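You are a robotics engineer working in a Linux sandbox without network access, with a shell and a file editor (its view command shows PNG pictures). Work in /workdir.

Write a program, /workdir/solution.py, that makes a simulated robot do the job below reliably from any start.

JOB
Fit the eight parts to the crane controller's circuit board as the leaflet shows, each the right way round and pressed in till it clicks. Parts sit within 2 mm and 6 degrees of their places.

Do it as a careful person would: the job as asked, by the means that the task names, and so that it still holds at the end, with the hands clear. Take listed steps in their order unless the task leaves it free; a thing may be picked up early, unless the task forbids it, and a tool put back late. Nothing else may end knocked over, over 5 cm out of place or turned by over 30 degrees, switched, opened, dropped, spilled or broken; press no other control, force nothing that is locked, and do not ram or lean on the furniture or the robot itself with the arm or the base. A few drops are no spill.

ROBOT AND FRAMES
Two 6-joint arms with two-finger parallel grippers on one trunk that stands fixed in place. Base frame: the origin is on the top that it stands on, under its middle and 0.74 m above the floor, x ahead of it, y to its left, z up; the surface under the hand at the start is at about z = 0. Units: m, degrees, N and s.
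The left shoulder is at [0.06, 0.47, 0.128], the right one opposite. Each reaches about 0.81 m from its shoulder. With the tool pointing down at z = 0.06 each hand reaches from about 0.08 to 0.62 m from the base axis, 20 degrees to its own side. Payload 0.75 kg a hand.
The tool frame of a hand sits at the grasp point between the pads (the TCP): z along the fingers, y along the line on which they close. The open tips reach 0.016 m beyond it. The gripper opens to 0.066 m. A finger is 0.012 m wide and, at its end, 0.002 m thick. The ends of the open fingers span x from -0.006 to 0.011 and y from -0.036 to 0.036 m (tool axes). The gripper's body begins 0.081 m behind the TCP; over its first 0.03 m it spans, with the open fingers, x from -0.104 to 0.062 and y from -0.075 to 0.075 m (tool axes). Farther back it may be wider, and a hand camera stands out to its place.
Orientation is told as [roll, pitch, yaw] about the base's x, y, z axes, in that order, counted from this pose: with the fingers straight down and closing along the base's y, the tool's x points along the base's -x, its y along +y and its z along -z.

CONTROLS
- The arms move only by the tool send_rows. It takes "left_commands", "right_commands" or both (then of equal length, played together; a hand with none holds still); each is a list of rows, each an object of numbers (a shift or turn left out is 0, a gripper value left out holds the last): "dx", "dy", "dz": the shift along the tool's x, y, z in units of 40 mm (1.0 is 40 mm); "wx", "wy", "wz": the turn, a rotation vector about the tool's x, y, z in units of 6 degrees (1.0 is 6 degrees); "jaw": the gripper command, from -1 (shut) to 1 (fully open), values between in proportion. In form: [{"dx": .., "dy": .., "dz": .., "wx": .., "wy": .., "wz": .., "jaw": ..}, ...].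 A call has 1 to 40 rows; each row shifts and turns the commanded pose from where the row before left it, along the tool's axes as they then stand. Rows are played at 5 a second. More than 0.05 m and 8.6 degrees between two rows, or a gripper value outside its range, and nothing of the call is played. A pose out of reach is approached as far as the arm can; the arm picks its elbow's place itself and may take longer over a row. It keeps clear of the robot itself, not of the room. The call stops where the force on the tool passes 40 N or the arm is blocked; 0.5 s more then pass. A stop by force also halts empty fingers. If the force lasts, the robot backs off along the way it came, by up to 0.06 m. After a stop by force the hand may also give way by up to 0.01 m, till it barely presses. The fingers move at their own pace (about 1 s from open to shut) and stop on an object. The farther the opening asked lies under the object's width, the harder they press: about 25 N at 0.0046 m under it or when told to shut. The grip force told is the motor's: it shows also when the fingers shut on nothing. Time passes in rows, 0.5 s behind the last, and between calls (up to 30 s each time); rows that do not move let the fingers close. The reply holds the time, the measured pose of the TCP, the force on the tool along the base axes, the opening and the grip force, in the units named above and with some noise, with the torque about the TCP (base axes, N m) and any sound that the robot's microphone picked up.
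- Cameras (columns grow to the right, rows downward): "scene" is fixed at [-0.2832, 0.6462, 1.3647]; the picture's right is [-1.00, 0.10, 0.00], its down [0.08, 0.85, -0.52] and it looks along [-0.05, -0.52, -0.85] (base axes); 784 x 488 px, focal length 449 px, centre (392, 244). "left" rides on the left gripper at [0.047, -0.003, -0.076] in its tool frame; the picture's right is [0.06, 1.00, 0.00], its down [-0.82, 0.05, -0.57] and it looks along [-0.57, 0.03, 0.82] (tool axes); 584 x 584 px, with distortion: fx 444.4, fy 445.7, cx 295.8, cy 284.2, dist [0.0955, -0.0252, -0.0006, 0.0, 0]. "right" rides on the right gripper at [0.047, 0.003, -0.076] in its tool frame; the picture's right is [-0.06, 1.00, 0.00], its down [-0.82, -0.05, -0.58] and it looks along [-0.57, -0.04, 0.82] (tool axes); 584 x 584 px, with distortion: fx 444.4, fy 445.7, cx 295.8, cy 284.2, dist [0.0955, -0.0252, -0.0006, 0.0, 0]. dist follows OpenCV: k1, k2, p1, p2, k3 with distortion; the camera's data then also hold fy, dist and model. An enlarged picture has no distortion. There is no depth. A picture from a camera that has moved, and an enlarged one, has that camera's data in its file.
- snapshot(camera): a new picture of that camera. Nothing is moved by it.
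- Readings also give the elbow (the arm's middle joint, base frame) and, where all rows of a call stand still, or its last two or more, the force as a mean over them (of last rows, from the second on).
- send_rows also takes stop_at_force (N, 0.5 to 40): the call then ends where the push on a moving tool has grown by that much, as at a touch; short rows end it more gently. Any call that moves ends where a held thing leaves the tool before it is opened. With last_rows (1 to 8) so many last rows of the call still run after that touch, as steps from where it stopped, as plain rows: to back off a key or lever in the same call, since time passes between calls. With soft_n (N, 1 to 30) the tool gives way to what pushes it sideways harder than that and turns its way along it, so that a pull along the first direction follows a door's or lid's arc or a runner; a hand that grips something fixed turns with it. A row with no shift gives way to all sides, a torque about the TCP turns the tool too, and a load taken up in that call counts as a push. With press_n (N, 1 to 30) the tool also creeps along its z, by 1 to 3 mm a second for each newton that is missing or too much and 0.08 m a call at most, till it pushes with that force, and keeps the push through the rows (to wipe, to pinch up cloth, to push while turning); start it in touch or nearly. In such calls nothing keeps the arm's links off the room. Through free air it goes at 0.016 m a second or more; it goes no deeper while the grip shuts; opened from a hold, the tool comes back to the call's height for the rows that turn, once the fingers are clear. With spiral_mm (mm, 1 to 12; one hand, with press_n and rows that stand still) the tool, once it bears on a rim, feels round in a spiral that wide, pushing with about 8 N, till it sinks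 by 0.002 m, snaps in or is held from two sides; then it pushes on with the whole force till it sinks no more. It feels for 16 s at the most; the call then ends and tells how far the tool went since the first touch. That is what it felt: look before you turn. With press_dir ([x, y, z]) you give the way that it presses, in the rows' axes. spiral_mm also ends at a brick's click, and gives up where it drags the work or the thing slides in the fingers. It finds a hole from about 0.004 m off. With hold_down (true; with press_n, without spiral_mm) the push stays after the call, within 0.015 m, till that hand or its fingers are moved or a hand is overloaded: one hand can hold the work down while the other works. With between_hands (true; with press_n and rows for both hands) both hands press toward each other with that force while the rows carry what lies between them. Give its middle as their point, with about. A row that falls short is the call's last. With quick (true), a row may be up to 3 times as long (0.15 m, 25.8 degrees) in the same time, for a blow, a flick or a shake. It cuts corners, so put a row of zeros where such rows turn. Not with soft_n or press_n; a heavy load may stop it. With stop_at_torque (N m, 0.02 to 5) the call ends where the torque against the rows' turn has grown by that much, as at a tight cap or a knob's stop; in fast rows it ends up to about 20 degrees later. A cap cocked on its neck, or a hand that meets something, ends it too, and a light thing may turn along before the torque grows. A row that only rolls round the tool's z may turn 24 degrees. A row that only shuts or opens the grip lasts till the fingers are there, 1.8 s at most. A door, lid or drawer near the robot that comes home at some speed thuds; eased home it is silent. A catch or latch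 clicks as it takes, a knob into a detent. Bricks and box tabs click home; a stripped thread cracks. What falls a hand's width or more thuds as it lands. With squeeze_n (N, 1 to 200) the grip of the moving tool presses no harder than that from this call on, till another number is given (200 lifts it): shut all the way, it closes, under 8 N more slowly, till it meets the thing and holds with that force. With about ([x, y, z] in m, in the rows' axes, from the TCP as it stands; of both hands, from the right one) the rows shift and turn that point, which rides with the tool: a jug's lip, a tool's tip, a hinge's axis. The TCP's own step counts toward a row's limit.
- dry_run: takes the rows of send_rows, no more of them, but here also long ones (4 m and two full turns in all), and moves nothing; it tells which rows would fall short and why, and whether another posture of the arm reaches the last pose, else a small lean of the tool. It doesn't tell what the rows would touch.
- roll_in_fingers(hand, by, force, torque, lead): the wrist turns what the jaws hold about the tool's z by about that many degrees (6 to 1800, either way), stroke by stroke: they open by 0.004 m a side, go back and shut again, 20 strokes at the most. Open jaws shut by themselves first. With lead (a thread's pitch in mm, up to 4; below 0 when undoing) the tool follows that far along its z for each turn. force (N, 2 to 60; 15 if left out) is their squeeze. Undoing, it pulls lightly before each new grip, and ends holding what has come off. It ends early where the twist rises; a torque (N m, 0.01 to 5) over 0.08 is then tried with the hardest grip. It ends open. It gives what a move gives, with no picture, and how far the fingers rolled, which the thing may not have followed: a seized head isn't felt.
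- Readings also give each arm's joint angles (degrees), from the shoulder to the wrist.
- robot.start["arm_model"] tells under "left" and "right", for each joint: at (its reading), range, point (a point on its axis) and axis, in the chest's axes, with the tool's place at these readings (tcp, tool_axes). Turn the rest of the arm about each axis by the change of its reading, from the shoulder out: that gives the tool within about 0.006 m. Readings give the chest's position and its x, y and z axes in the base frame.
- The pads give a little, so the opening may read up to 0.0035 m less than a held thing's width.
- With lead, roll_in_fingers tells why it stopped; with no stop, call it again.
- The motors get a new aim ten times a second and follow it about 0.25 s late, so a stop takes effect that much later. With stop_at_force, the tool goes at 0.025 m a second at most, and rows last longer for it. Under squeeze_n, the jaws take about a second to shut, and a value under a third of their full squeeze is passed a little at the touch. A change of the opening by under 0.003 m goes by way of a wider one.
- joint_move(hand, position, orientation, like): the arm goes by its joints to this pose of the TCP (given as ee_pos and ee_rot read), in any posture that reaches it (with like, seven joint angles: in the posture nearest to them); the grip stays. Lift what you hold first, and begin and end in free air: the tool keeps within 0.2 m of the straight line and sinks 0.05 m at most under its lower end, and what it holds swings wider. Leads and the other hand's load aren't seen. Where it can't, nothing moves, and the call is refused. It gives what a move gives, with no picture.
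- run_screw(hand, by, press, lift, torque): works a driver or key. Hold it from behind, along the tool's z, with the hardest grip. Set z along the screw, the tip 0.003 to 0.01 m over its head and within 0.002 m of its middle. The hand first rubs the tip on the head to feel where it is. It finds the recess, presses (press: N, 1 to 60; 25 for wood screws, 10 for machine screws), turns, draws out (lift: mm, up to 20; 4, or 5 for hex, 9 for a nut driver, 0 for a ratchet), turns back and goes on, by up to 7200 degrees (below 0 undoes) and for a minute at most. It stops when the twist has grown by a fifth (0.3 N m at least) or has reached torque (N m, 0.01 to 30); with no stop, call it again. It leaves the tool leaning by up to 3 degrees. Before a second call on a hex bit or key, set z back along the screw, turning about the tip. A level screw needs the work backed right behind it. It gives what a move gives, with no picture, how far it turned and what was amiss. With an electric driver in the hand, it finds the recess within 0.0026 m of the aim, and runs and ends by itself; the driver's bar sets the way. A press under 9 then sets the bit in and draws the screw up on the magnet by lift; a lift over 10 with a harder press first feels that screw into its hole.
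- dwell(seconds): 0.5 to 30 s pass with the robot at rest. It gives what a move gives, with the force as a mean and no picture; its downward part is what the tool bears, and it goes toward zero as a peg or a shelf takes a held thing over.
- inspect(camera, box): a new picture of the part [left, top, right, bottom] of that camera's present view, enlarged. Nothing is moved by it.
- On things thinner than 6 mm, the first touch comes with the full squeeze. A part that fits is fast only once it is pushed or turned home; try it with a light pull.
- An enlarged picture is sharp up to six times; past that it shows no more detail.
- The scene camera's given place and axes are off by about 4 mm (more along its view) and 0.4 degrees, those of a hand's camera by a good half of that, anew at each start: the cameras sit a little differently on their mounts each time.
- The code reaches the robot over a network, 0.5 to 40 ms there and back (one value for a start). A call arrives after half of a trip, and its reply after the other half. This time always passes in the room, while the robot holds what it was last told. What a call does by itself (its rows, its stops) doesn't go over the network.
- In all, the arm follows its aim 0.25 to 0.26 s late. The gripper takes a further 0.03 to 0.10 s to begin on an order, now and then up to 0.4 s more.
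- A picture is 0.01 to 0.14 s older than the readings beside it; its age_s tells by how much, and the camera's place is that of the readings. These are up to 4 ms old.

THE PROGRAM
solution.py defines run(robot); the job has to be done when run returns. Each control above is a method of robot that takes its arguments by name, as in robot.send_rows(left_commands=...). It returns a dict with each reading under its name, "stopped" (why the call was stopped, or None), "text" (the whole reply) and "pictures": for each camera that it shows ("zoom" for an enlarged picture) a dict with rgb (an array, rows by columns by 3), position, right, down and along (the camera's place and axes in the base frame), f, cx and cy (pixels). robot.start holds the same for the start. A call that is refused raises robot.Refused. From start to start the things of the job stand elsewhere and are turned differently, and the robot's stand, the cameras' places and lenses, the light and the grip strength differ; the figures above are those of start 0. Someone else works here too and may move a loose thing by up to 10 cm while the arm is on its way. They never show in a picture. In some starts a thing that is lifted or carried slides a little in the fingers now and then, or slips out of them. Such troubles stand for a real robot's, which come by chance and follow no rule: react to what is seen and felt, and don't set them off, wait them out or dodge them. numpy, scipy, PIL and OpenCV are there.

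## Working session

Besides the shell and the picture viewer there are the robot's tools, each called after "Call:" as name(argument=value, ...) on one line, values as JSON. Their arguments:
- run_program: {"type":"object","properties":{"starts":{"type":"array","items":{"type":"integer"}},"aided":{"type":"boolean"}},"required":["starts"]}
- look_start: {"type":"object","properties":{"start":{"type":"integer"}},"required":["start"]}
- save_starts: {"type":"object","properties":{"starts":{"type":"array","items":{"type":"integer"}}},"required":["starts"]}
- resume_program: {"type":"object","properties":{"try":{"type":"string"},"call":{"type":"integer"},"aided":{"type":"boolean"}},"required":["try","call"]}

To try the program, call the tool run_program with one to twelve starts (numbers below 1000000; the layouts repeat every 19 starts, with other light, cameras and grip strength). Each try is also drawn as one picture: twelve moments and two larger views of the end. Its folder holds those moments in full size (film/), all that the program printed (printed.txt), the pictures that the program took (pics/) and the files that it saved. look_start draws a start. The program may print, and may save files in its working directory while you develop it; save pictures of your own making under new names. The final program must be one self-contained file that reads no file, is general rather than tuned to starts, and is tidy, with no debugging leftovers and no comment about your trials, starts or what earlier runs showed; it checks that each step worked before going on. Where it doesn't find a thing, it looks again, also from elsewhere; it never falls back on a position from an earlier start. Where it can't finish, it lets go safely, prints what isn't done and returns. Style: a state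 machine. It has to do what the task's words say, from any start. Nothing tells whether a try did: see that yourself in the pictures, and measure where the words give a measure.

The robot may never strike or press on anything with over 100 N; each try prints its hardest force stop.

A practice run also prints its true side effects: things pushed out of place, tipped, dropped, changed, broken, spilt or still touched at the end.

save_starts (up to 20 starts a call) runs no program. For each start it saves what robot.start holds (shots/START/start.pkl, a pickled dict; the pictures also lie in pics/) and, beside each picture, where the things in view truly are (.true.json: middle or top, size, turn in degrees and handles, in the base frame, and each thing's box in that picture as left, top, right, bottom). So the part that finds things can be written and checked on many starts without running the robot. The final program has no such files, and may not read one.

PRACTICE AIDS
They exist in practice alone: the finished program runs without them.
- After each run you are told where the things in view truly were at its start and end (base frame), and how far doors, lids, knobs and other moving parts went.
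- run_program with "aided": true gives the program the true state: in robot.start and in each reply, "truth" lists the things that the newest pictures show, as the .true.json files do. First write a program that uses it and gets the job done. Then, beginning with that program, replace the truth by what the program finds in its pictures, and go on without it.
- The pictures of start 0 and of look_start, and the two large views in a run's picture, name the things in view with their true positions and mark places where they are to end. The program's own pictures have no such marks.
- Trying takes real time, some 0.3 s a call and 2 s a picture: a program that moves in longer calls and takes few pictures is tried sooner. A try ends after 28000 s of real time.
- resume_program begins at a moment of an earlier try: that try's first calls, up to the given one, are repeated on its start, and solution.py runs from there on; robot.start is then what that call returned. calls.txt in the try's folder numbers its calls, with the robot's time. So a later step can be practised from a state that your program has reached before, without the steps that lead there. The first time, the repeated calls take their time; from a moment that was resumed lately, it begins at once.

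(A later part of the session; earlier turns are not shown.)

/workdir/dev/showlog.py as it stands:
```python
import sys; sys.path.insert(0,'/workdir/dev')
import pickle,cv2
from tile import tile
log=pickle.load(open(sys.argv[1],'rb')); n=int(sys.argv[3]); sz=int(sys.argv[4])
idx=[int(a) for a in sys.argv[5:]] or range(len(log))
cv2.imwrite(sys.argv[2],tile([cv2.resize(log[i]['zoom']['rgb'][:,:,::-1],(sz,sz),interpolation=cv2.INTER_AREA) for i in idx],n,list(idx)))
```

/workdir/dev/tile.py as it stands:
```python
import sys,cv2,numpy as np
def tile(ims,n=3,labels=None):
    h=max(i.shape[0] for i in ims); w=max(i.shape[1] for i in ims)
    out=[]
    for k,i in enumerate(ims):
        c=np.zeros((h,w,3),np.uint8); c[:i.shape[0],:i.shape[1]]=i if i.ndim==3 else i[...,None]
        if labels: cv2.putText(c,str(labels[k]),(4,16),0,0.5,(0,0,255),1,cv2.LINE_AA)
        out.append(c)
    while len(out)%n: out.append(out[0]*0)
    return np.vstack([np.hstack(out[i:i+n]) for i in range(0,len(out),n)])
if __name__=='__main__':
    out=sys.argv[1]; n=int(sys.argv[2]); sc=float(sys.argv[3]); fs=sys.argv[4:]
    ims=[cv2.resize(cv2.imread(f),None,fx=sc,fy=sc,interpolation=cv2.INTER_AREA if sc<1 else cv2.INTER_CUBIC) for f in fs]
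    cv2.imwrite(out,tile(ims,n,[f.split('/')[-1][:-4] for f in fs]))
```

View /workdir/v/a.png

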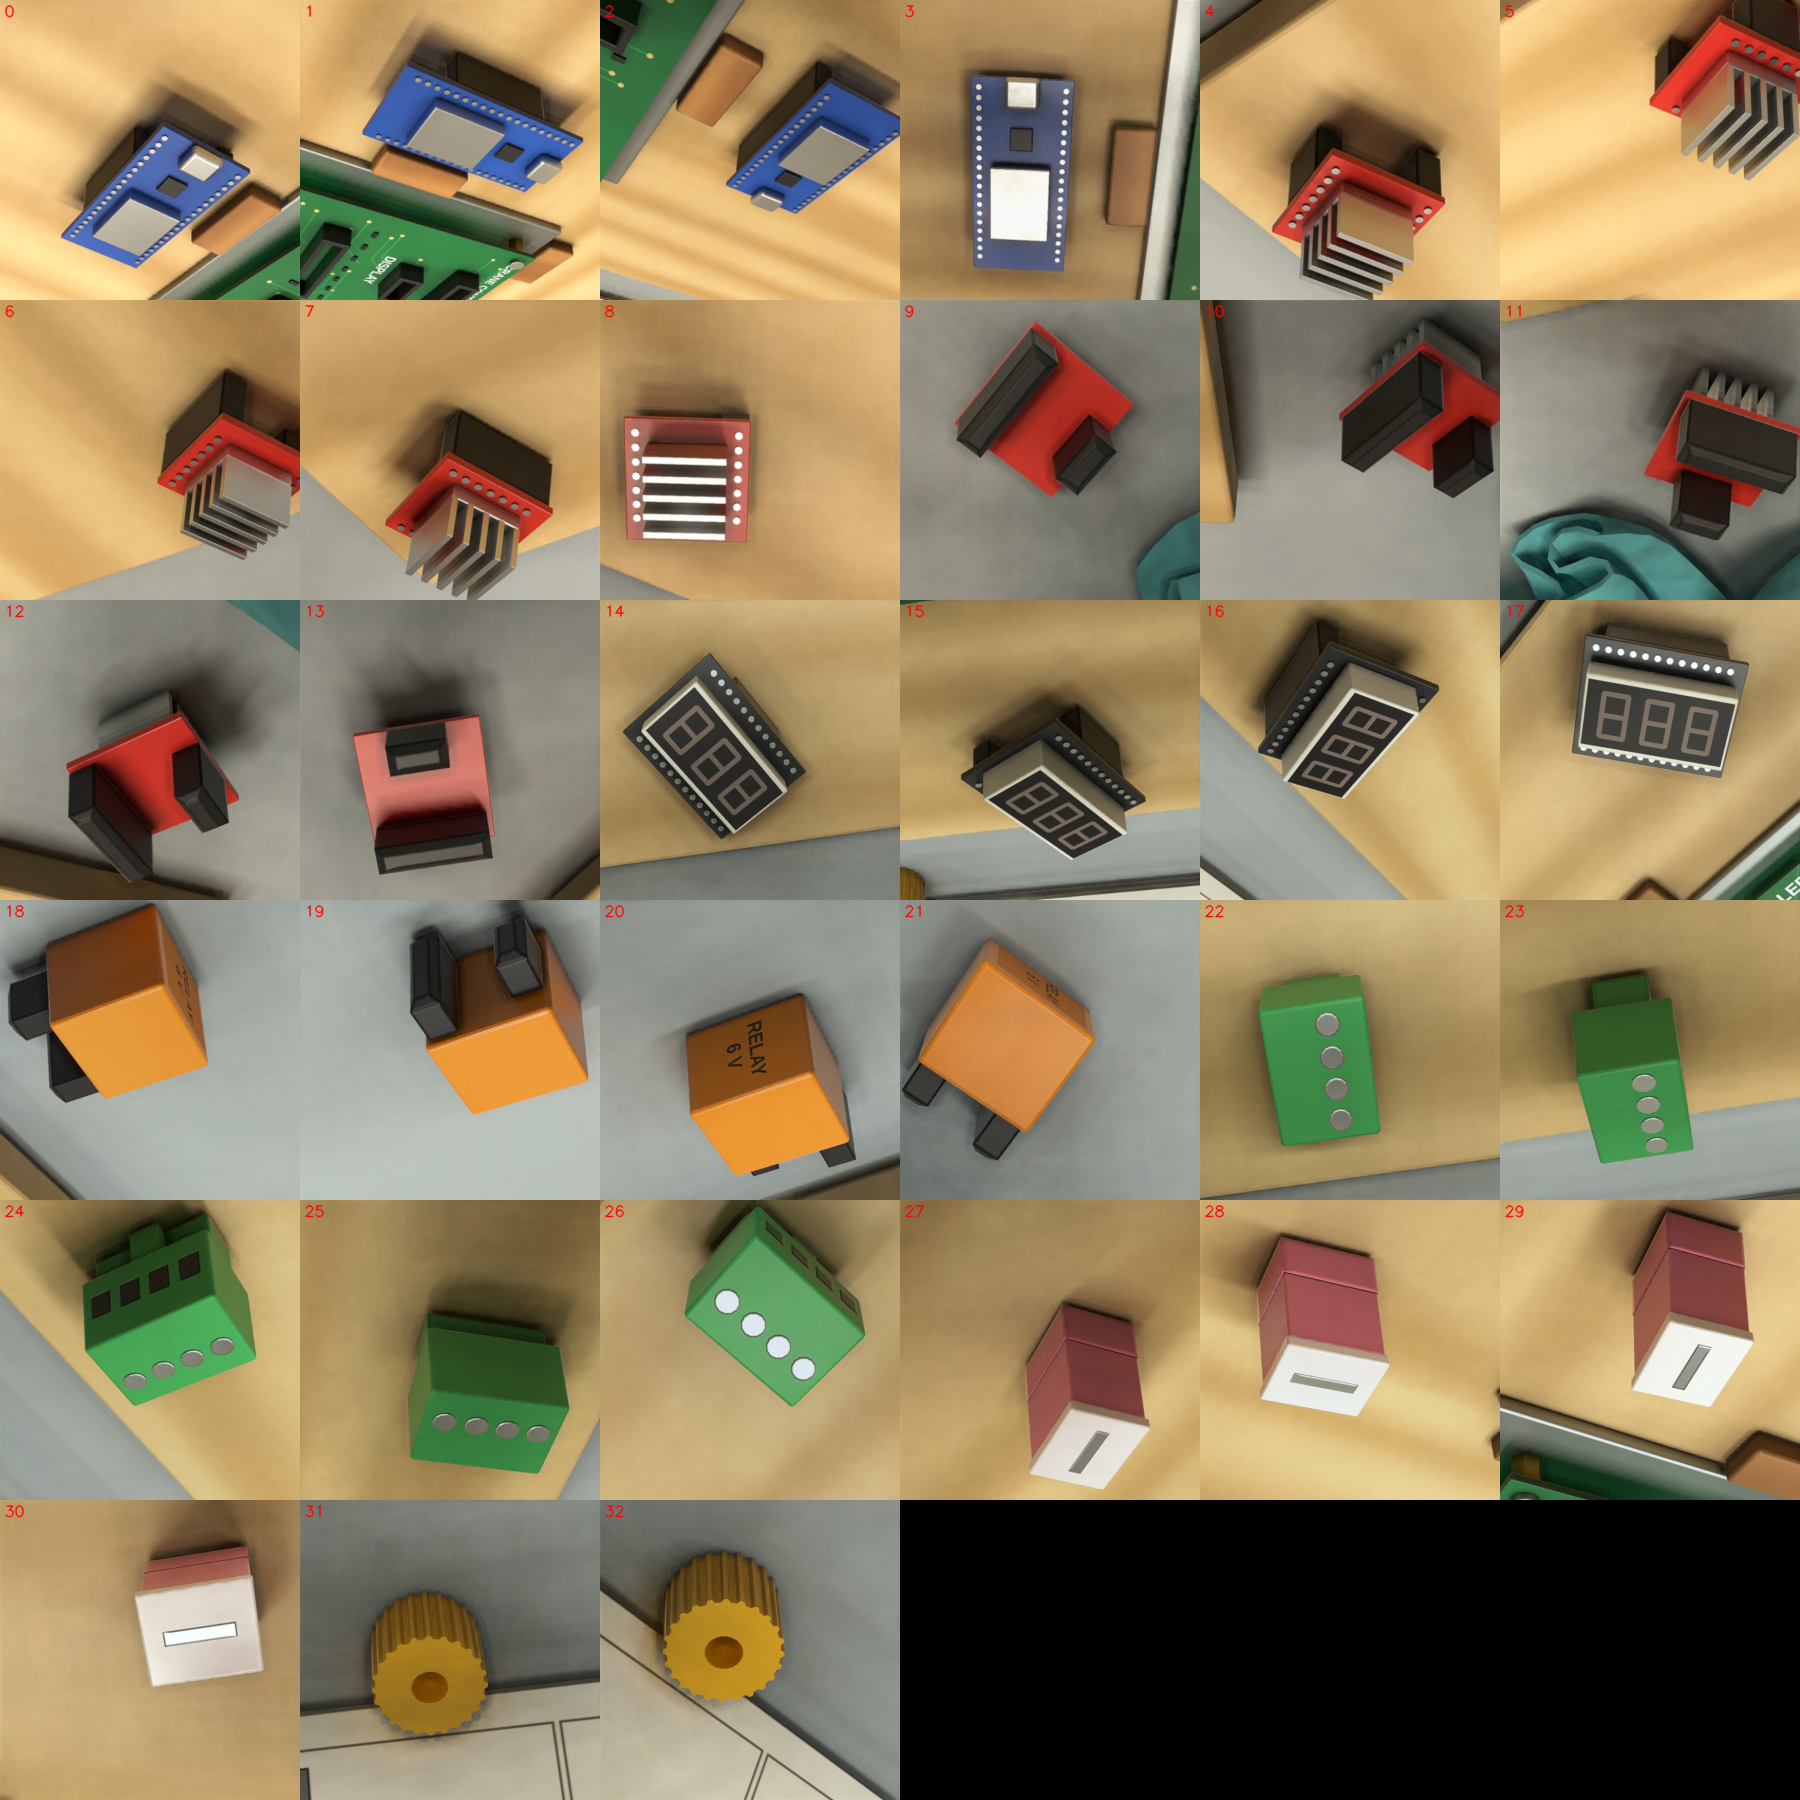

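```bash
cd /workdir && python3 dev/showlog.py runs/005_start1/log.pkl v/a.png 6 280; python3 dev/showlog.py runs/005_start7/log.pkl v/b.png 6 280; python3 -c "
import cv2,numpy as np
cv2.imwrite('v/a.png',np.vstack([cv2.imread('v/a.png'),cv2.imread('v/b.png')]))"; python3 dev/showlog.py runs/005_start1/blog.pkl v/b.png 6 280
```

```text
(no output)
```

View /workdir/v/a.png

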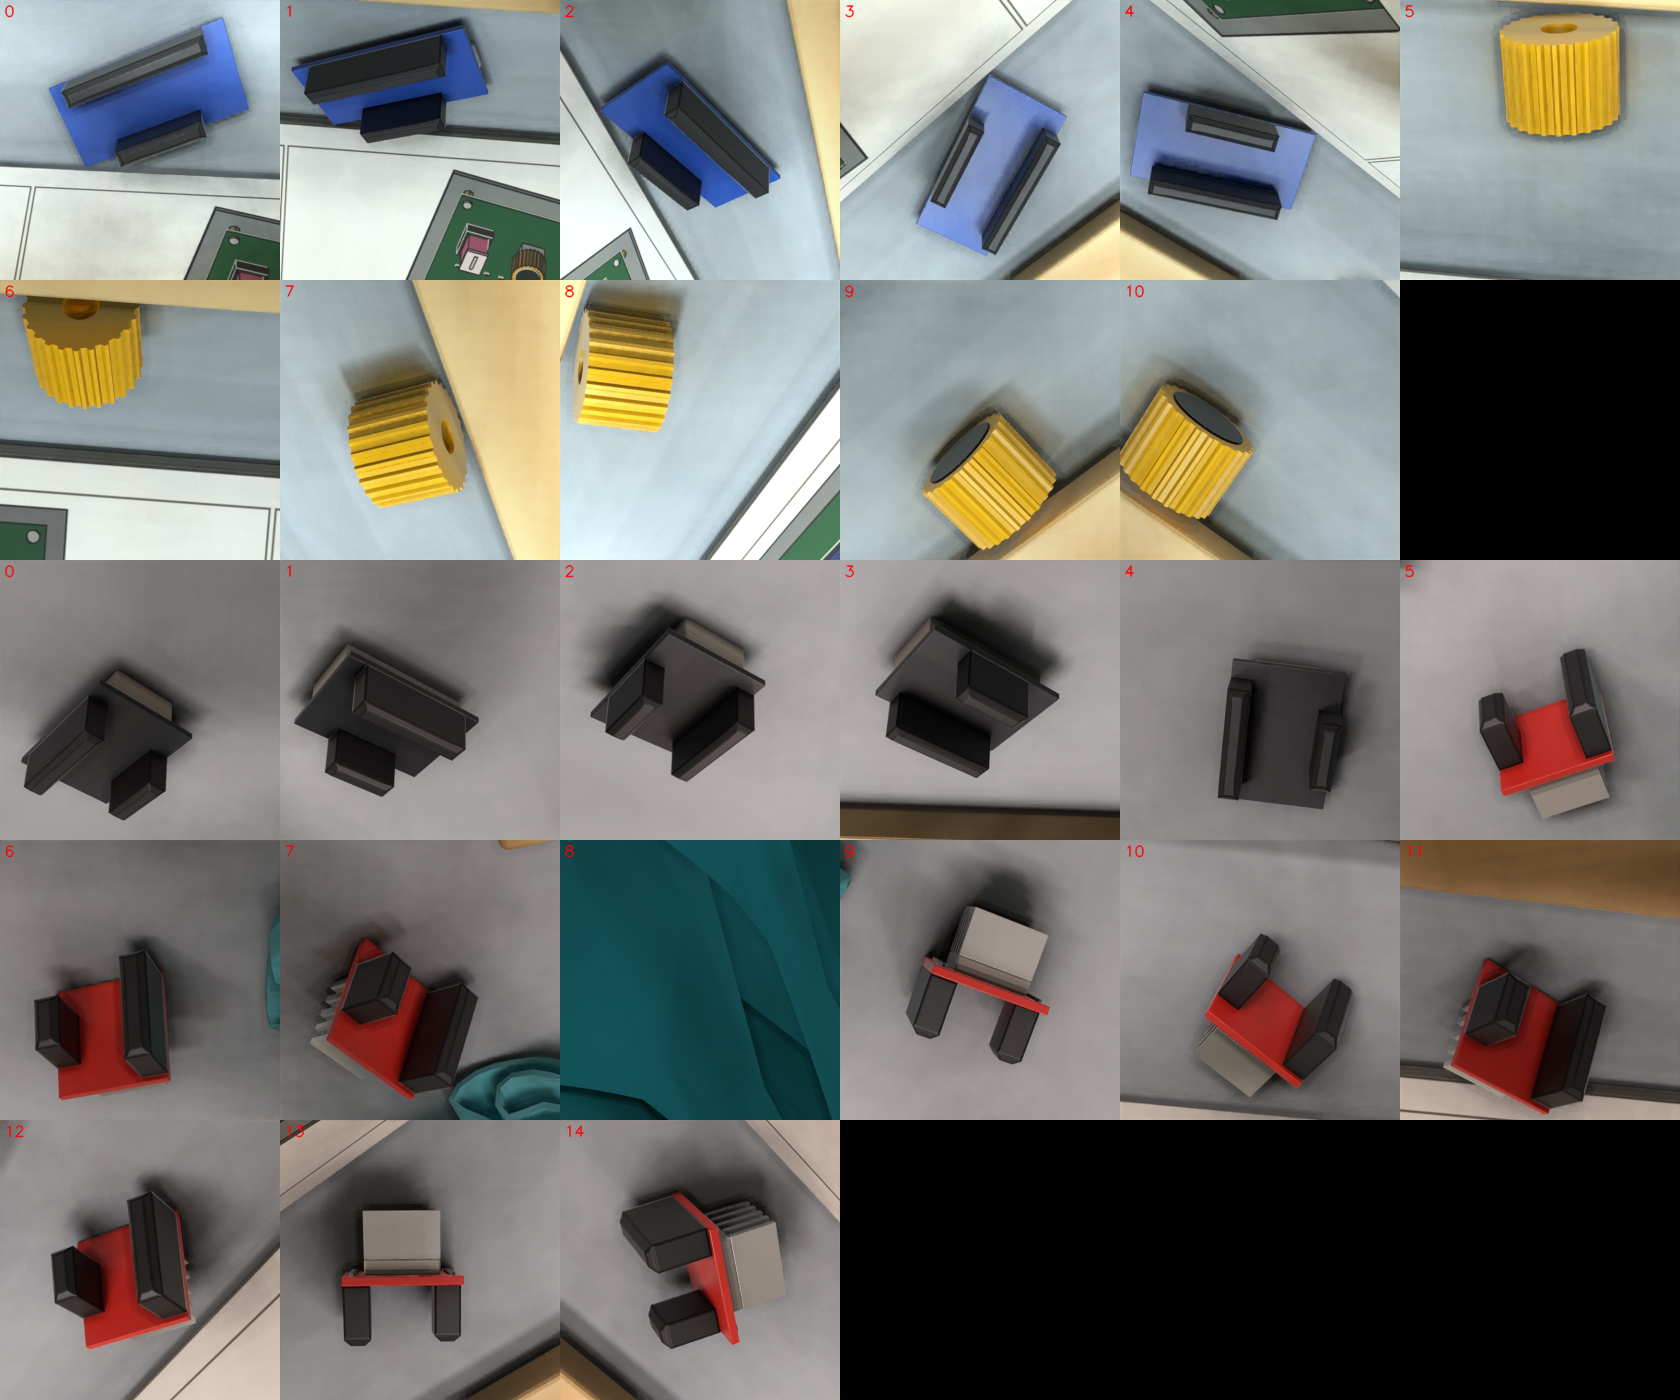

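View /workdir/v/b.png

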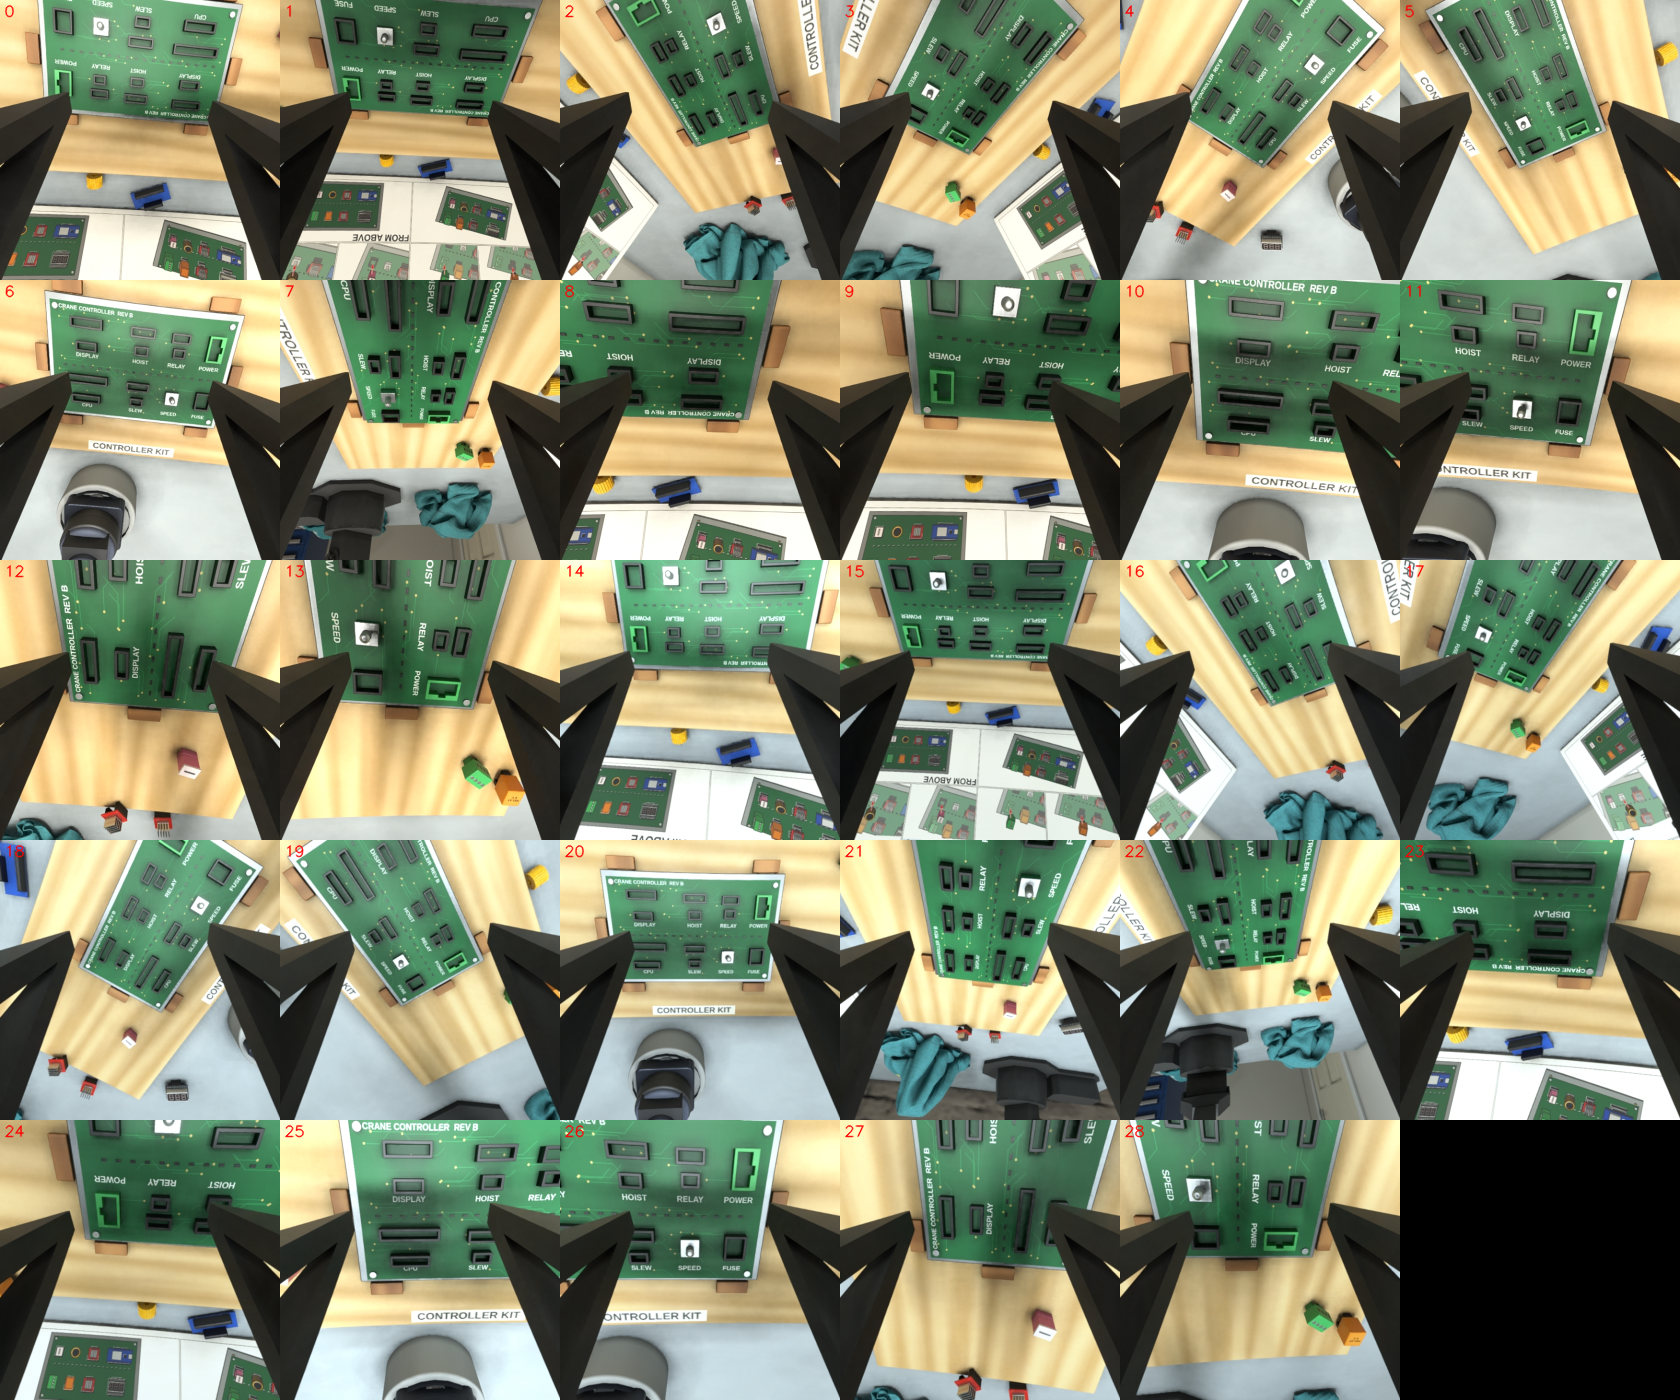

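```bash
cd /workdir && cat > dev/cam.py <<'EOF'
import numpy as np, cv2
from kin import *
def undist(p):
    """undistorted picture: rgb,f,cx,cy"""
    if 'dist' not in p: return p['rgb'],p['f'],p['cx'],p['cy']
    K=np.array([[p['f'],0,p['cx']],[0,p['fy'],p['cy']],[0,0,1]]); K2=K.copy(); K2[1,1]=p['f']
    return cv2.undistort(p['rgb'],K,np.array(p['dist'],float),None,K2),p['f'],p['cx'],p['cy']
EOF
python3 - <<'EOF'
import sys; sys.path.insert(0,'dev')
import pickle,cv2
from cam import *
L=pickle.load(open('runs/005_start1/blog.pkl','rb'))
im,f,cx,cy=undist(L[20]['zoom']); print(f,cx,cy,L[20]['zoom']['dist'],L[20]['zoom']['fy'])
cv2.imwrite('v/a.png',cv2.resize(im[40:330,60:480,::-1],None,fx=4,fy=4,interpolation=cv2.INTER_CUBIC))
EOF
```

```text
444.4 295.8 284.2 [ 0.0955 -0.0252 -0.0006  0.      0.    ] 445.7
```

View /workdir/v/a.png

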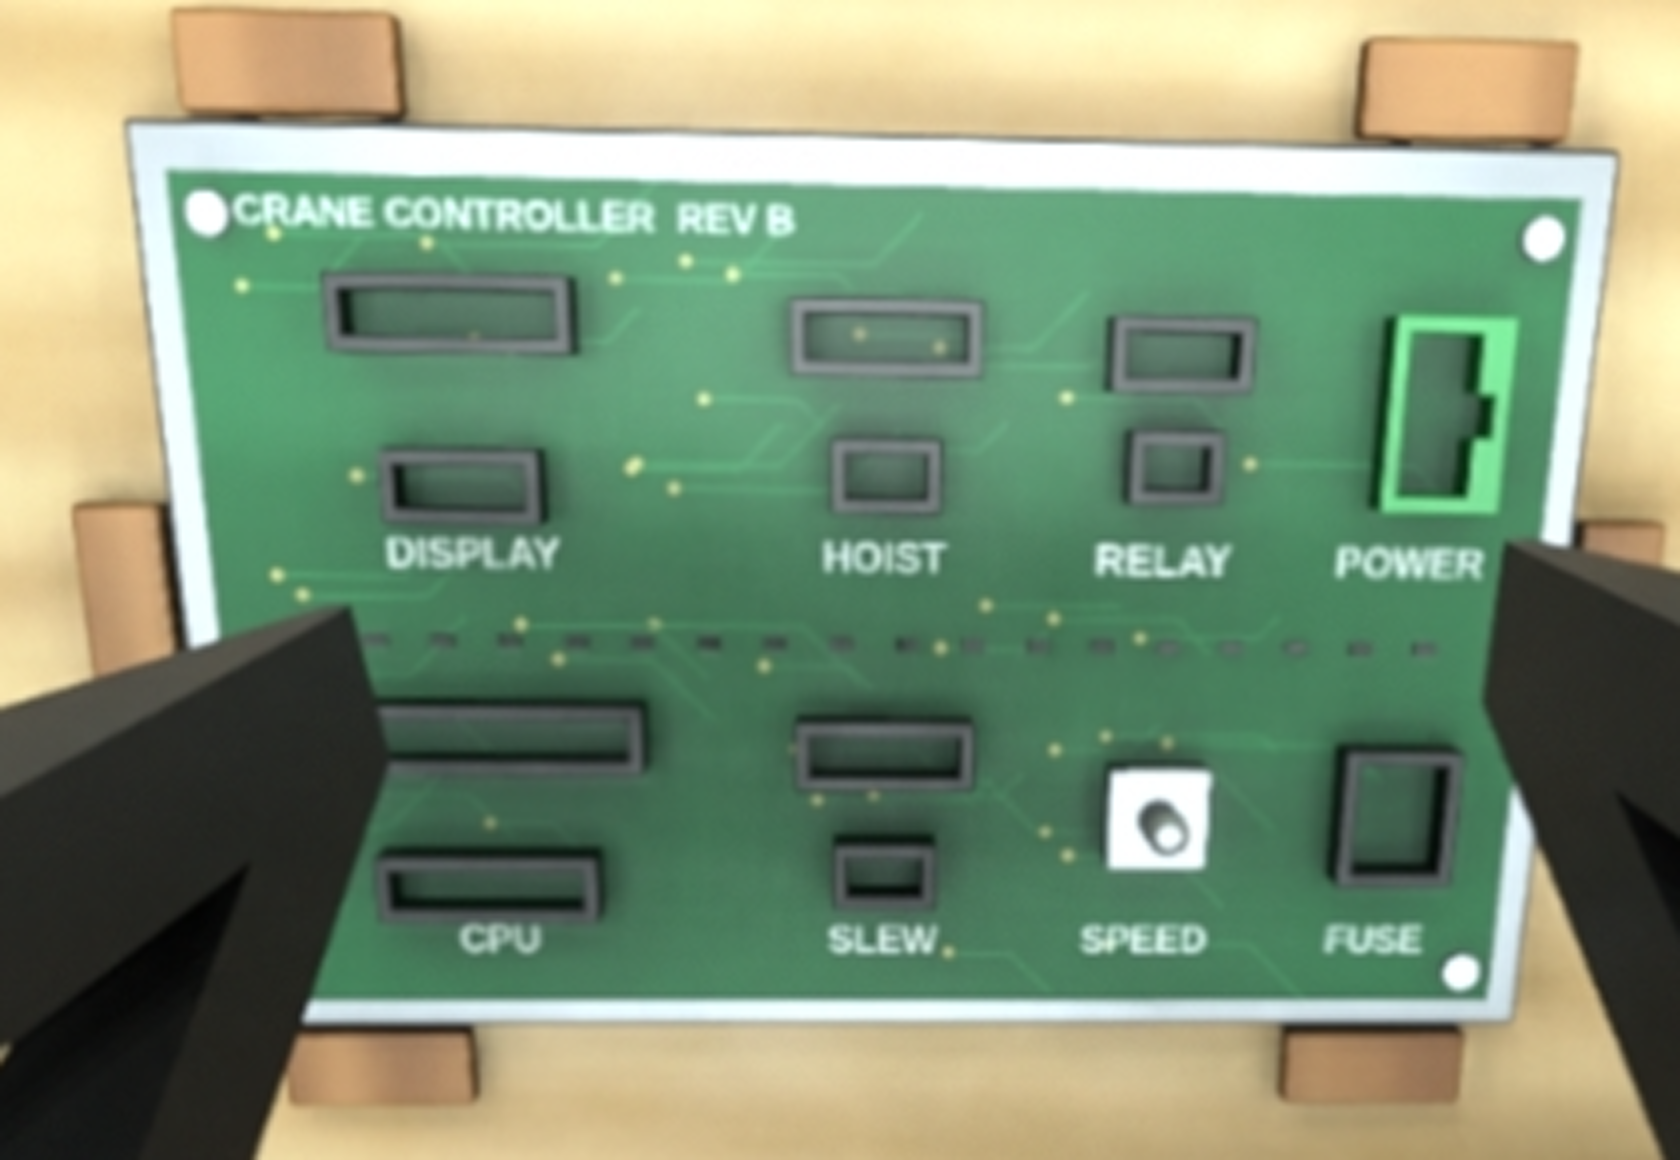

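```bash
cd /workdir && cat > dev/b1.py <<'EOF'
import sys; sys.path.insert(0,'/workdir/dev')
import pickle,cv2
from cam import *
from scipy.optimize import least_squares
np.set_printoptions(precision=2,suppress=True,linewidth=200)
L=pickle.load(open('runs/005_start1/blog.pkl','rb'))
im,f,cx,cy=undist(L[20]['zoom'])
px=lambda a:(np.array(a,float)+0.5)/4-0.5+[60,40]
tray=px([(128,121),(1617,152),(1511,1022),(238,1023)]); pcb=px([(168,171),(1582,199),(1487,998),(263,1000)])
sg=np.array([(-1,1),(1,1),(1,-1),(-1,-1)])
def proj(x,P):
    Q=Rot.from_rotvec(x[:3]).apply(P)+x[3:6]; return Q[:,:2]/Q[:,2:]*f+[cx,cy]
def res(x):
    return np.r_[(proj(x,np.c_[sg*[98,62],np.full(4,-x[8])])-tray).ravel(),(proj(x,np.c_[sg*x[6:8],np.zeros(4)])-pcb).ravel()]
s=least_squares(res,[3,0,0,0,0,250,90,55,8]); print(s.x,s.fun)
x=s.x
S=8
u,v=np.meshgrid(np.arange(-100*S,100*S)/S,-np.arange(-64*S,64*S)/S)
m=proj(x,np.c_[u.ravel(),v.ravel(),0*u.ravel()]).reshape(*u.shape,2).astype(np.float32)
r=cv2.remap(im,m[...,0],m[...,1],cv2.INTER_CUBIC)
cv2.imwrite('v/rect0.png',r[:,:,::-1]); np.save('v/x20.npy',x)
print(Rot.from_rotvec(x[:3]).inv().apply(-x[3:6]))
EOF
python3 dev/b1.py
```

```text
[  3.47   0.01   0.08  -8.13 -49.46 246.34  90.85  55.45   8.  ] [ 0.05  0.13  0.16  0.1  -0.05 -0.25 -0.27 -0.01 -0.02  0.05 -0.05 -0.06  0.1   0.1   0.06 -0.1 ]
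[ -2.94  31.93 249.33]
```

```bash
cd /workdir && cat > dev/b2.py <<'EOF'
exec(open('dev/b1.py').read().split('def res')[0])
x=least_squares(lambda x:(proj(x,np.c_[sg*[90,55],np.zeros(4)])-pcb).ravel(),[3.4,0,0,0,0,250]).x; np.save('v/x20.npy',x)
R=Rot.from_rotvec(x[:3]).inv(); c=R.apply(-x[3:6])
def back(p,z):
    d=R.apply(np.r_[(px(p)-[cx,cy])/f,1]); return (c+d*(z-c[2])/d[2])[:2]
for n,a,b in [('dl',(323,272),(577,353)),('ds',(380,449),(543,523)),('hl',(790,298),(984,377)),('hs',(831,438),(943,514)),('rl',(1113,316),(1256,393)),('rs',(1127,430),(1224,505)),('pw',(1394,316),(1498,513)),('cl',(400,706),(643,775)),('cs',(378,856),(600,922)),('sl',(795,722),(972,791)),('ss',(835,843),(934,907)),('pot',(1109,770),(1206,868)),('fu',(1346,751),(1451,886))]:
    a,b=back(a,7),back(b,7); print(n,(a+b)/2,np.abs(a-b))
print('screws',[back(p,1) for p in[(206,214),(1544,239),(1461,972)]],'shaft',back((1170,836),16))
print('smd',[back(p,0.5) for p in[(376,640),(444,641),(1360,649),(1424,650)]])
vias=[(273,234),(427,243),(241,286),(616,278),(686,261),(733,274),(704,399),(357,475),(674,488),(1067,397),(1250,464),(277,575),(303,595),(521,624),(655,623),(559,659),(764,665),(986,605),(1054,619),(941,648),(1140,638),(1055,749),(1105,736),(1168,743),(817,800),(1045,832),(1067,855),(490,823),(948,952),(860,334),(939,347)]
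V=np.array([back(p,0) for p in vias]); print(V.T); np.save('v/vias.npy',V)
print('cleats',[back(p,-6) for p in[(172,10),(402,115),(1366,40),(1570,140),(75,505),(1662,525),(290,1100),(475,1100),(1283,1100),(1462,1100)]])
EOF
python3 dev/b2.py
```

```text
dl [-54.69  38.66] [30.75  9.02]
ds [-54.85  17.7 ] [20.13  8.98]
hl [-0.04 36.54] [24.66  9.07]
hs [-0.03 19.59] [14.6   9.35]
rl [38.08 35.06] [19.    9.04]
rs [37.67 21.11] [13.3   9.28]
pw [72.91 28.  ] [16.34 24.29]
cl [-49.16 -15.43] [31.93  9.24]
cs [-54.92 -36.27] [29.82  9.46]
sl [ -0.33 -17.38] [24.22  9.44]
ss [ -0.19 -34.14] [13.86  9.24]
pot [ 37.82 -26.04] [14.34 13.94]
fu [ 71.85 -25.91] [16.79 19.33]
screws [array([-85.57,  49.99]), array([85.27, 50.02]), array([ 85.26, -50.49])] shaft [ 38.01 -26.13]
smd [array([-69.27,  -2.99]), array([-60.15,  -3.05]), array([65.98, -3.16]), array([75.03, -3.23])]
[[-77.82 -58.62 -82.5  -34.91 -25.89 -19.92 -24.08 -69.99 -28.4   23.83  48.9  -81.76 -78.59 -49.73 -31.59 -44.86 -16.86  13.66  23.09   7.55  35.14  23.85  30.86  39.86  -9.73  22.82  26.11 -55.77
    9.17  -3.58   6.76]
 [ 47.88  47.15  41.66  43.39  45.57  44.11  28.74  18.56  17.39  29.64  21.4    5.49   2.88  -0.74  -0.46  -5.45  -6.07   2.36   0.54  -3.55  -1.96 -17.58 -15.69 -16.64 -25.06 -29.62 -33.01 -28.55
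  -47.68  37.09  35.64]]
cleats [array([-89.33,  73.95]), array([-61.93,  62.61]), array([61.57, 73.81]), array([89.77, 62.63]), array([-109.57,   13.88]), array([109.31,  13.6 ]), array([-89.88, -73.12]), array([-62.2 , -73.25]), array([ 61.98, -73.8 ]), array([ 90.24, -73.93])]
```

```bash
cd /workdir && cat > dev/eng.py <<'EOF'
import numpy as np, cv2
from scipy.spatial import ConvexHull
from scipy.spatial.transform import Rotation as Rot
def T(R,p):
    M=np.eye(4); M[:3,:3]=R; M[:3,3]=p; return M
def inv(M): return T(M[:3,:3].T,-M[:3,:3].T@M[:3,3])
def ap(M,P): return P@M[:3,:3].T+M[:3,3]
def box(x,y,sx,sy,z0,z1,mat,ch=0):
    ring=lambda z,c:[(x+a*(sx/2-c),y+b*(sy/2-c),z) for a in(-1,1) for b in(-1,1)]
    return np.array(ring(z1,0)+(ring(z0+ch,0)+ring(z0,ch) if ch else ring(z0,0))),mat
def cyl(x,y,d,z0,z1,mat,n=16,ch=0):
    a=np.arange(n)*2*np.pi/n
    ring=lambda z,r:np.c_[x+r*np.cos(a),y+r*np.sin(a),np.full(n,z)]
    return np.vstack([ring(z0,d/2)]+([ring(z1-ch,d/2),ring(z1,d/2-ch)] if ch else [ring(z1,d/2)])),mat
def frame(x,y,sx,sy,w,z0,z1,mat):
    return [box(x,y+s*(sy-w)/2,sx,w,z0,z1,mat) for s in(-1,1)]+[box(x+s*(sx-w)/2,y,w,sy-2*w,z0,z1,mat) for s in(-1,1)]
class Shape:
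    def __init__(s,solids,spacing):
        s.solids=solids; s.planes=[]; s.mat=[m for v,m in solids]; ref=[]; off=0
        for v,m in solids:
            h=ConvexHull(v); s.planes.append(h.equations[np.unique(h.equations.round(5),axis=0,return_index=True)[1]])
            for i,nb in enumerate(h.neighbors):
                for j in nb:
                    if j>i and h.equations[i,:3]@h.equations[j,:3]<0.9999:
                        a,b=np.intersect1d(h.simplices[i],h.simplices[j]); n=max(1,round(np.linalg.norm(v[a]-v[b])/spacing))
                        ref+=[(a+off,b+off,(k+.5)/n) for k in range(n)]
            off+=len(v)
        s.ref=np.array(ref); s.V=np.vstack([v for v,m in solids]); s.P,s.D=s.samples(s.V)
    def samples(s,V):
        a,b=V[s.ref[:,0].astype(int)],V[s.ref[:,1].astype(int)]
        return a+(b-a)*s.ref[:,2:],(b-a)/np.linalg.norm(b-a,axis=1)[:,None]
    def cast(s,o,d):
        n=len(d); dep=np.full(n,np.inf); hit=np.full(n,-1); nor=np.zeros((n,3)); ar=np.arange(n)
        for i,P in enumerate(s.planes):
            den=P[:,:3]@d.T; den[den==0]=1e-12
            t=-(P[:,:3]@o+P[:,3])[:,None]/den
            near=np.where(den<0,t,-np.inf); tn=near.max(0)
            ok=np.flatnonzero((tn<np.where(den>0,t,np.inf).min(0))&(tn<dep)&(tn>0))
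            dep[ok]=tn[ok]; hit[ok]=i; nor[ok]=P[near[:,ok].argmax(0),:3]
        return dep,hit,nor
class Pic:
    def __init__(s,p):
        im=p['rgb']; s.f=p['f']; s.c=np.array([p['cx'],p['cy']])
        if 'dist' in p:
            K=np.array([[p['f'],0,p['cx']],[0,p['fy'],p['cy']],[0,0,1]]); K2=K.copy(); K2[1,1]=p['f']
            im=cv2.undistort(im,K,np.array(p['dist'],float),None,K2)
        s.rgb=im; s.im=im.astype(np.float32); s.mask=np.ones(im.shape[:2],np.uint8)
        R=np.array([p['right'],p['down'],p['along']]).T; u,_,v=np.linalg.svd(R); s.cam=T(u@v,np.array(p['position'])*1000)
    def proj(s,Q): return Q[...,:2]/Q[...,2:]*s.f+s.c
    def rays(s,uv): return np.concatenate([(uv-s.c)/s.f,np.ones(uv.shape[:-1]+(1,))],-1)
def sample(im,uv): return cv2.remap(im,uv[...,0].astype(np.float32),uv[...,1].astype(np.float32),cv2.INTER_LINEAR,borderMode=cv2.BORDER_REPLICATE)
def visible(sh,pic,M,side=1.5):
    Q=ap(M,sh.P); uv=pic.proj(Q); t=pic.proj(Q+sh.D@M[:3,:3].T*0.1)-uv; ln=np.linalg.norm(t,axis=1)
    h,w=pic.mask.shape
    i=np.flatnonzero((Q[:,2]>10)&(uv>4).all(1)&(uv[:,0]<w-5)&(uv[:,1]<h-5)&(ln*Q[:,2]/pic.f>0.02))
    i=i[pic.mask[uv[i,1].astype(int),uv[i,0].astype(int)]>0]
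    o=inv(M)[:3,3]; R=M[:3,:3]
    i=i[sh.cast(o,pic.rays(uv[i])@R)[0]>Q[i,2]-0.15]
    n=t[i,::-1]*[1,-1]/ln[i,None]
    _,ha,na=sh.cast(o,pic.rays(uv[i]-n*side)@R); _,hb,nb=sh.cast(o,pic.rays(uv[i]+n*side)@R)
    mat=np.array(sh.mat+['bg']); a,b=mat[ha],mat[hb]
    k=(a!=b)|((a!='bg')&((na*nb).sum(1)<0.6))
    return i[k],n[k],a[k],b[k]
def search(pic,uv,n,reach,blur):
    im=cv2.GaussianBlur(pic.im,(0,0),blur); st=max(0.5,blur/2); s=np.arange(-int(reach/st)-2,int(reach/st)+3)*st
    pr=sample(im,uv[:,None]+n[:,None]*s[:,None]); g=np.linalg.norm(pr[:,2:]-pr[:,:-2],axis=2)/(2*st); s=s[1:-1]
    peak=(g[:,1:-1]>=g[:,:-2])&(g[:,1:-1]>g[:,2:])
    sc=np.where(peak,np.sqrt(g[:,1:-1])*np.exp(-0.7*(s[1:-1]/reach)**2),0); k=sc.argmax(1)+1; ar=np.arange(len(uv))
    a,b,c=g[ar,k-1],g[ar,k],g[ar,k+1]
    d=s[k]+st*np.clip((a-c)/np.minimum(a-2*b+c,-1e-6)/2,-.5,.5)
    return d,np.clip(b*blur/6,0,1)*(sc.max(1)>0)
def solve(pic,M,P,n,target,w,scale,iters=4):
    for _ in range(iters):
        Q=ap(M,P); r=target-(pic.proj(Q)*n).sum(1); c=Q.mean(0)
        g=np.c_[n,-(n*Q[:,:2]).sum(1)/Q[:,2]]*(pic.f/Q[:,2:]); J=np.c_[np.cross(Q-c,g),g]
        k=w/(1+(r/scale)**2)**2; H=J.T@(J*k[:,None])
        x=np.linalg.solve(H+np.diag([20,20,20,.1,.1,.1]),J.T@(k*r))
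        R=Rot.from_rotvec(x[:3]).as_matrix(); M=T(R,c+x[3:]-R@c)@M
    return M,r,k
def refine(sh,pic,M,stages):
    for reach,blur in stages:
        i,n,a,b=visible(sh,pic,M)
        for _ in range(2):
            uv=pic.proj(ap(M,sh.P[i])); d,w=search(pic,uv,n,reach,blur); tg=(uv*n).sum(1)+d
            M,r,k=solve(pic,M,sh.P[i],n,tg,w,reach/2.5)
    return M,(i,n,tg,w,r,k)
def draw(sh,pic,M,sc=1,col=(0,255,255)):
    im=cv2.resize(pic.rgb[:,:,::-1],None,fx=sc,fy=sc,interpolation=cv2.INTER_CUBIC)
    i,n,a,b=visible(sh,pic,M)
    for u in (pic.proj(ap(M,sh.P[i]))+.5)*sc-.5: cv2.circle(im,tuple(np.round(u*16).astype(int)),12,col,-1,cv2.LINE_AA,4)
    return im
EOF
cat > dev/b3.py <<'EOF'
import sys; sys.path.insert(0,'/workdir/dev')
import pickle,time
from eng import *
from tile import tile
np.set_printoptions(precision=2,suppress=True,linewidth=200)
P0=dict(h=7.,w=2.,sw=9.2,tz=-10.,tt=3.,dy=28.,cy=-26.,x1=-55.,x2=0.,x3=38.,x4=72.,r1=10.5,r2=8.5,r3=7.,r4=10.5,dl=30.6,ds=20.1,hl=24.5,hs=14.3,rl=19.,rs=13.3,cl=45.,cs=30.,
 ph=7.,px0=64.8,px1=81.1,py=24.3,pw=2.,pix=76.5,pk=5.,pkx=79.,fh=7.,fx=16.8,fy=19.3,fw=2.,pot=14.,poth=7.,sd=6.,sh=16.,sch=1.,bx=180.,by=110.,bt=1.6,scx=85.,scy=50.,scd=5.,sch2=1.2,tx=196.,ty=124.,smx=3.,smy=1.6,smh=1.,sm0=-78.,smp=9.,smY=-3.)
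def board(p):
    class o: pass
    o.__dict__; o=type('o',(),p)
    S=[box(0,0,o.bx,o.by,-o.bt,0,'pcb'),box(0,0,o.tx,o.ty,o.tz-o.tt,o.tz,'metal')]
    for x,y,r,a,b in[(o.x1,o.dy,o.r1,o.dl,o.ds),(o.x2,o.dy,o.r2,o.hl,o.hs),(o.x3,o.dy,o.r3,o.rl,o.rs),(o.x1,o.cy,o.r4,o.cl,o.cs),(o.x2,o.cy,o.r2,o.hl,o.hs)]:
        S+=frame(x,y+r,a,o.sw,o.w,0,o.h,'black')+frame(x,y-r,b,o.sw,o.w,0,o.h,'black')
    S+=frame(o.x4,o.cy,o.fx,o.fy,o.fw,0,o.fh,'black')
    bb=lambda x0,x1,y0,y1:box((x0+x1)/2,o.dy+(y0+y1)/2,x1-x0,y1-y0,0,o.ph,'green'); y=o.py/2
    S+=[bb(o.px0,o.px0+o.pw,-y,y),bb(o.px0+o.pw,o.pix,y-o.pw,y),bb(o.px0+o.pw,o.pix,-y,-y+o.pw),bb(o.pix,o.pkx,o.pk/2,y),bb(o.pix,o.pkx,-y,-o.pk/2),bb(o.pkx,o.px1,-y,y)]
    S+=[box(o.x3,o.cy,o.pot,o.pot,0,o.poth,'metal'),cyl(o.x3,o.cy,o.sd,o.poth,o.sh,'shaft',12,o.sch)]
    S+=[cyl(a*o.scx,b*o.scy,o.scd,0,o.sch2,'metal',10) for a in(-1,1) for b in(-1,1)]
    S+=[box(o.sm0+o.smp*k,o.smY,o.smx,o.smy,0,o.smh,'black') for k in range(18)]
    return S
if __name__=='__main__':
    sh=Shape(board(P0),2.5); print(len(sh.P))
    L=pickle.load(open('runs/005_start1/blog.pkl','rb')); pic=Pic(L[20]['zoom']); x=np.load('v/x20.npy'); M=T(Rot.from_rotvec(x[:3]).as_matrix(),x[3:])
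    t=time.time(); M,_=refine(sh,pic,M,[(3,1),(2,.7)]); print(time.time()-t)
    # rectified template
    u,v=np.meshgrid(np.arange(-95,95.),-np.arange(-60,60.))
    tp=sample(pic.im,pic.proj(ap(M,np.dstack([u,v,0*u]))))
    feat=lambda im:cv2.GaussianBlur(im[...,1],(0,0),1.2)/(cv2.GaussianBlur(im[...,1],(0,0),6)+10)-1
    ft=feat(tp)[8:-8,28:-8]
    out=[];ims=[]
    for run in['005_start0','005_start1','005_start7']:
      for e in pickle.load(open(f'runs/{run}/blog.pkl','rb')):
        pic=Pic(e['zoom']); B=T(Rot.from_euler('z',-90,degrees=True).as_matrix(),np.r_[np.array(e['t']['centre'][:2])*1000,26.5])
        best=None
        dark=(cv2.GaussianBlur(pic.im,(0,0),3).max(2)<75).astype(np.uint8); n_,lab=cv2.connectedComponents(cv2.morphologyEx(dark,cv2.MORPH_OPEN,np.ones((9,9))))
        fing=np.isin(lab,[l for l in set(lab[380:560,5])|set(lab[380:560,-5]) if l]); pic.mask=1-cv2.dilate(fing.astype(np.uint8),np.ones((11,11)))
        u,v=np.meshgrid(np.arange(-125,125.),-np.arange(-90,90.))
        for a in range(-8,9,2):
            M=inv(pic.cam)@B@T(Rot.from_euler('z',a,degrees=True).as_matrix(),[0,0,0]); uv=pic.proj(ap(M,np.dstack([u,v,0*u])))
            ok=(uv>2).all(2)&(uv<581).all(2)&(sample(pic.mask,uv)>0)
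            c=cv2.matchTemplate((np.clip(feat(sample(pic.im,uv)),-.3,.3)*ok).astype(np.float32),np.clip(ft-ft.mean(),-.3,.3),cv2.TM_CCORR)[8:68,28:88]
            _,m,_,l=cv2.minMaxLoc(c)
            if best is None or m>best[0]: best=m,M@T(np.eye(3),[l[0]-30,-(l[1]-30),0])
        M,(i,n,tg,w,r,k)=refine(sh,pic,best[1],[(16,3),(10,2),(6,1.5),(4,1),(2.5,.7)])
        print(run,e['h'],len(i),(np.abs(r)<1).mean().round(2),end=' | ')
        out.append((run,e,pic,M,(np.abs(r)<1).mean())); ims.append(cv2.resize(draw(sh,pic,M),(292,292),interpolation=cv2.INTER_AREA))
    pickle.dump(out,open('v/bfit.pkl','wb')); cv2.imwrite('v/a.png',tile(ims[:30],6))
EOF
python3 dev/b3.py
```

```text
3432
0.04999208450317383
005_start0 left 1664 0.86 | 005_start0 left 1392 0.87 | 005_start0 left 1409 0.82 | 005_start0 left 1160 0.46 | 005_start0 left 668 0.79 | 005_start0 left 827 0.73 | 005_start0 left 247 0.53 | 005_start0 right 1502 0.81 | 005_start0 right 1857 0.84 | 005_start0 right 1523 0.87 | 005_start0 right 1528 0.86 | 005_start0 right 1183 0.84 | 005_start0 right 1437 0.84 | 005_start0 right 1275 0.85 | 005_start0 right 795 0.79 | 005_start0 right 762 0.78 | 005_start0 right 569 0.84 | 005_start0 right 677 0.81 | 005_start0 right 605 0.8 | 005_start0 right 653 0.85 | 005_start1 left 1440 0.78 | 005_start1 left 1622 0.86 | 005_start1 left 1445 0.9 | 005_start1 left 1382 0.86 | 005_start1 left 1455 0.83 | 005_start1 left 1587 0.84 | 005_start1 left 1554 0.8 | 005_start1 left 1202 0.65 | 005_start1 left 683 0.83 | 005_start1 left 718 0.78 | 005_start1 left 806 0.79 | 005_start1 left 834 0.76 | 005_start1 left 723 0.8 | 005_start1 left 652 0.55 | 005_start1 right 1286 0.66 | 005_start1 right 1378 0.87 | 005_start1 right 1315 0.88 | 005_start1 right 1213 0.69 | 005_start1 right 1536 0.84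 | 005_start1 right 1570 0.85 | 005_start1 right 1558 0.84 | 005_start1 right 1318 0.85 | 005_start1 right 1126 0.87 | 005_start1 right 593 0.8 | 005_start1 right 585 0.78 | 005_start1 right 966 0.74 | 005_start1 right 827 0.79 | 005_start1 right 727 0.53 | 005_start1 right 578 0.57 | 005_start7 left 1420 0.88 | 005_start7 left 1173 0.84 | 005_start7 left 1115 0.86 | 005_start7 left 457 0.75 | 005_start7 left 489 0.57 | 005_start7 left 343 0.58 | 005_start7 right 1514 0.8 | 005_start7 right 1727 0.88 | 005_start7 right 1533 0.86 | 005_start7 right 1319 0.86 | 005_start7 right 1407 0.85 | 005_start7 right 1349 0.81 | 005_start7 right 1340 0.79 | 005_start7 right 1304 0.86 | 005_start7 right 1104 0.89 | 005_start7 right 573 0.82 | 005_start7 right 730 0.78 | 005_start7 right 791 0.79 | 005_start7 right 777 0.75 | 005_start7 right 723 0.83 | 005_start7 right 340 0.89 | 
```

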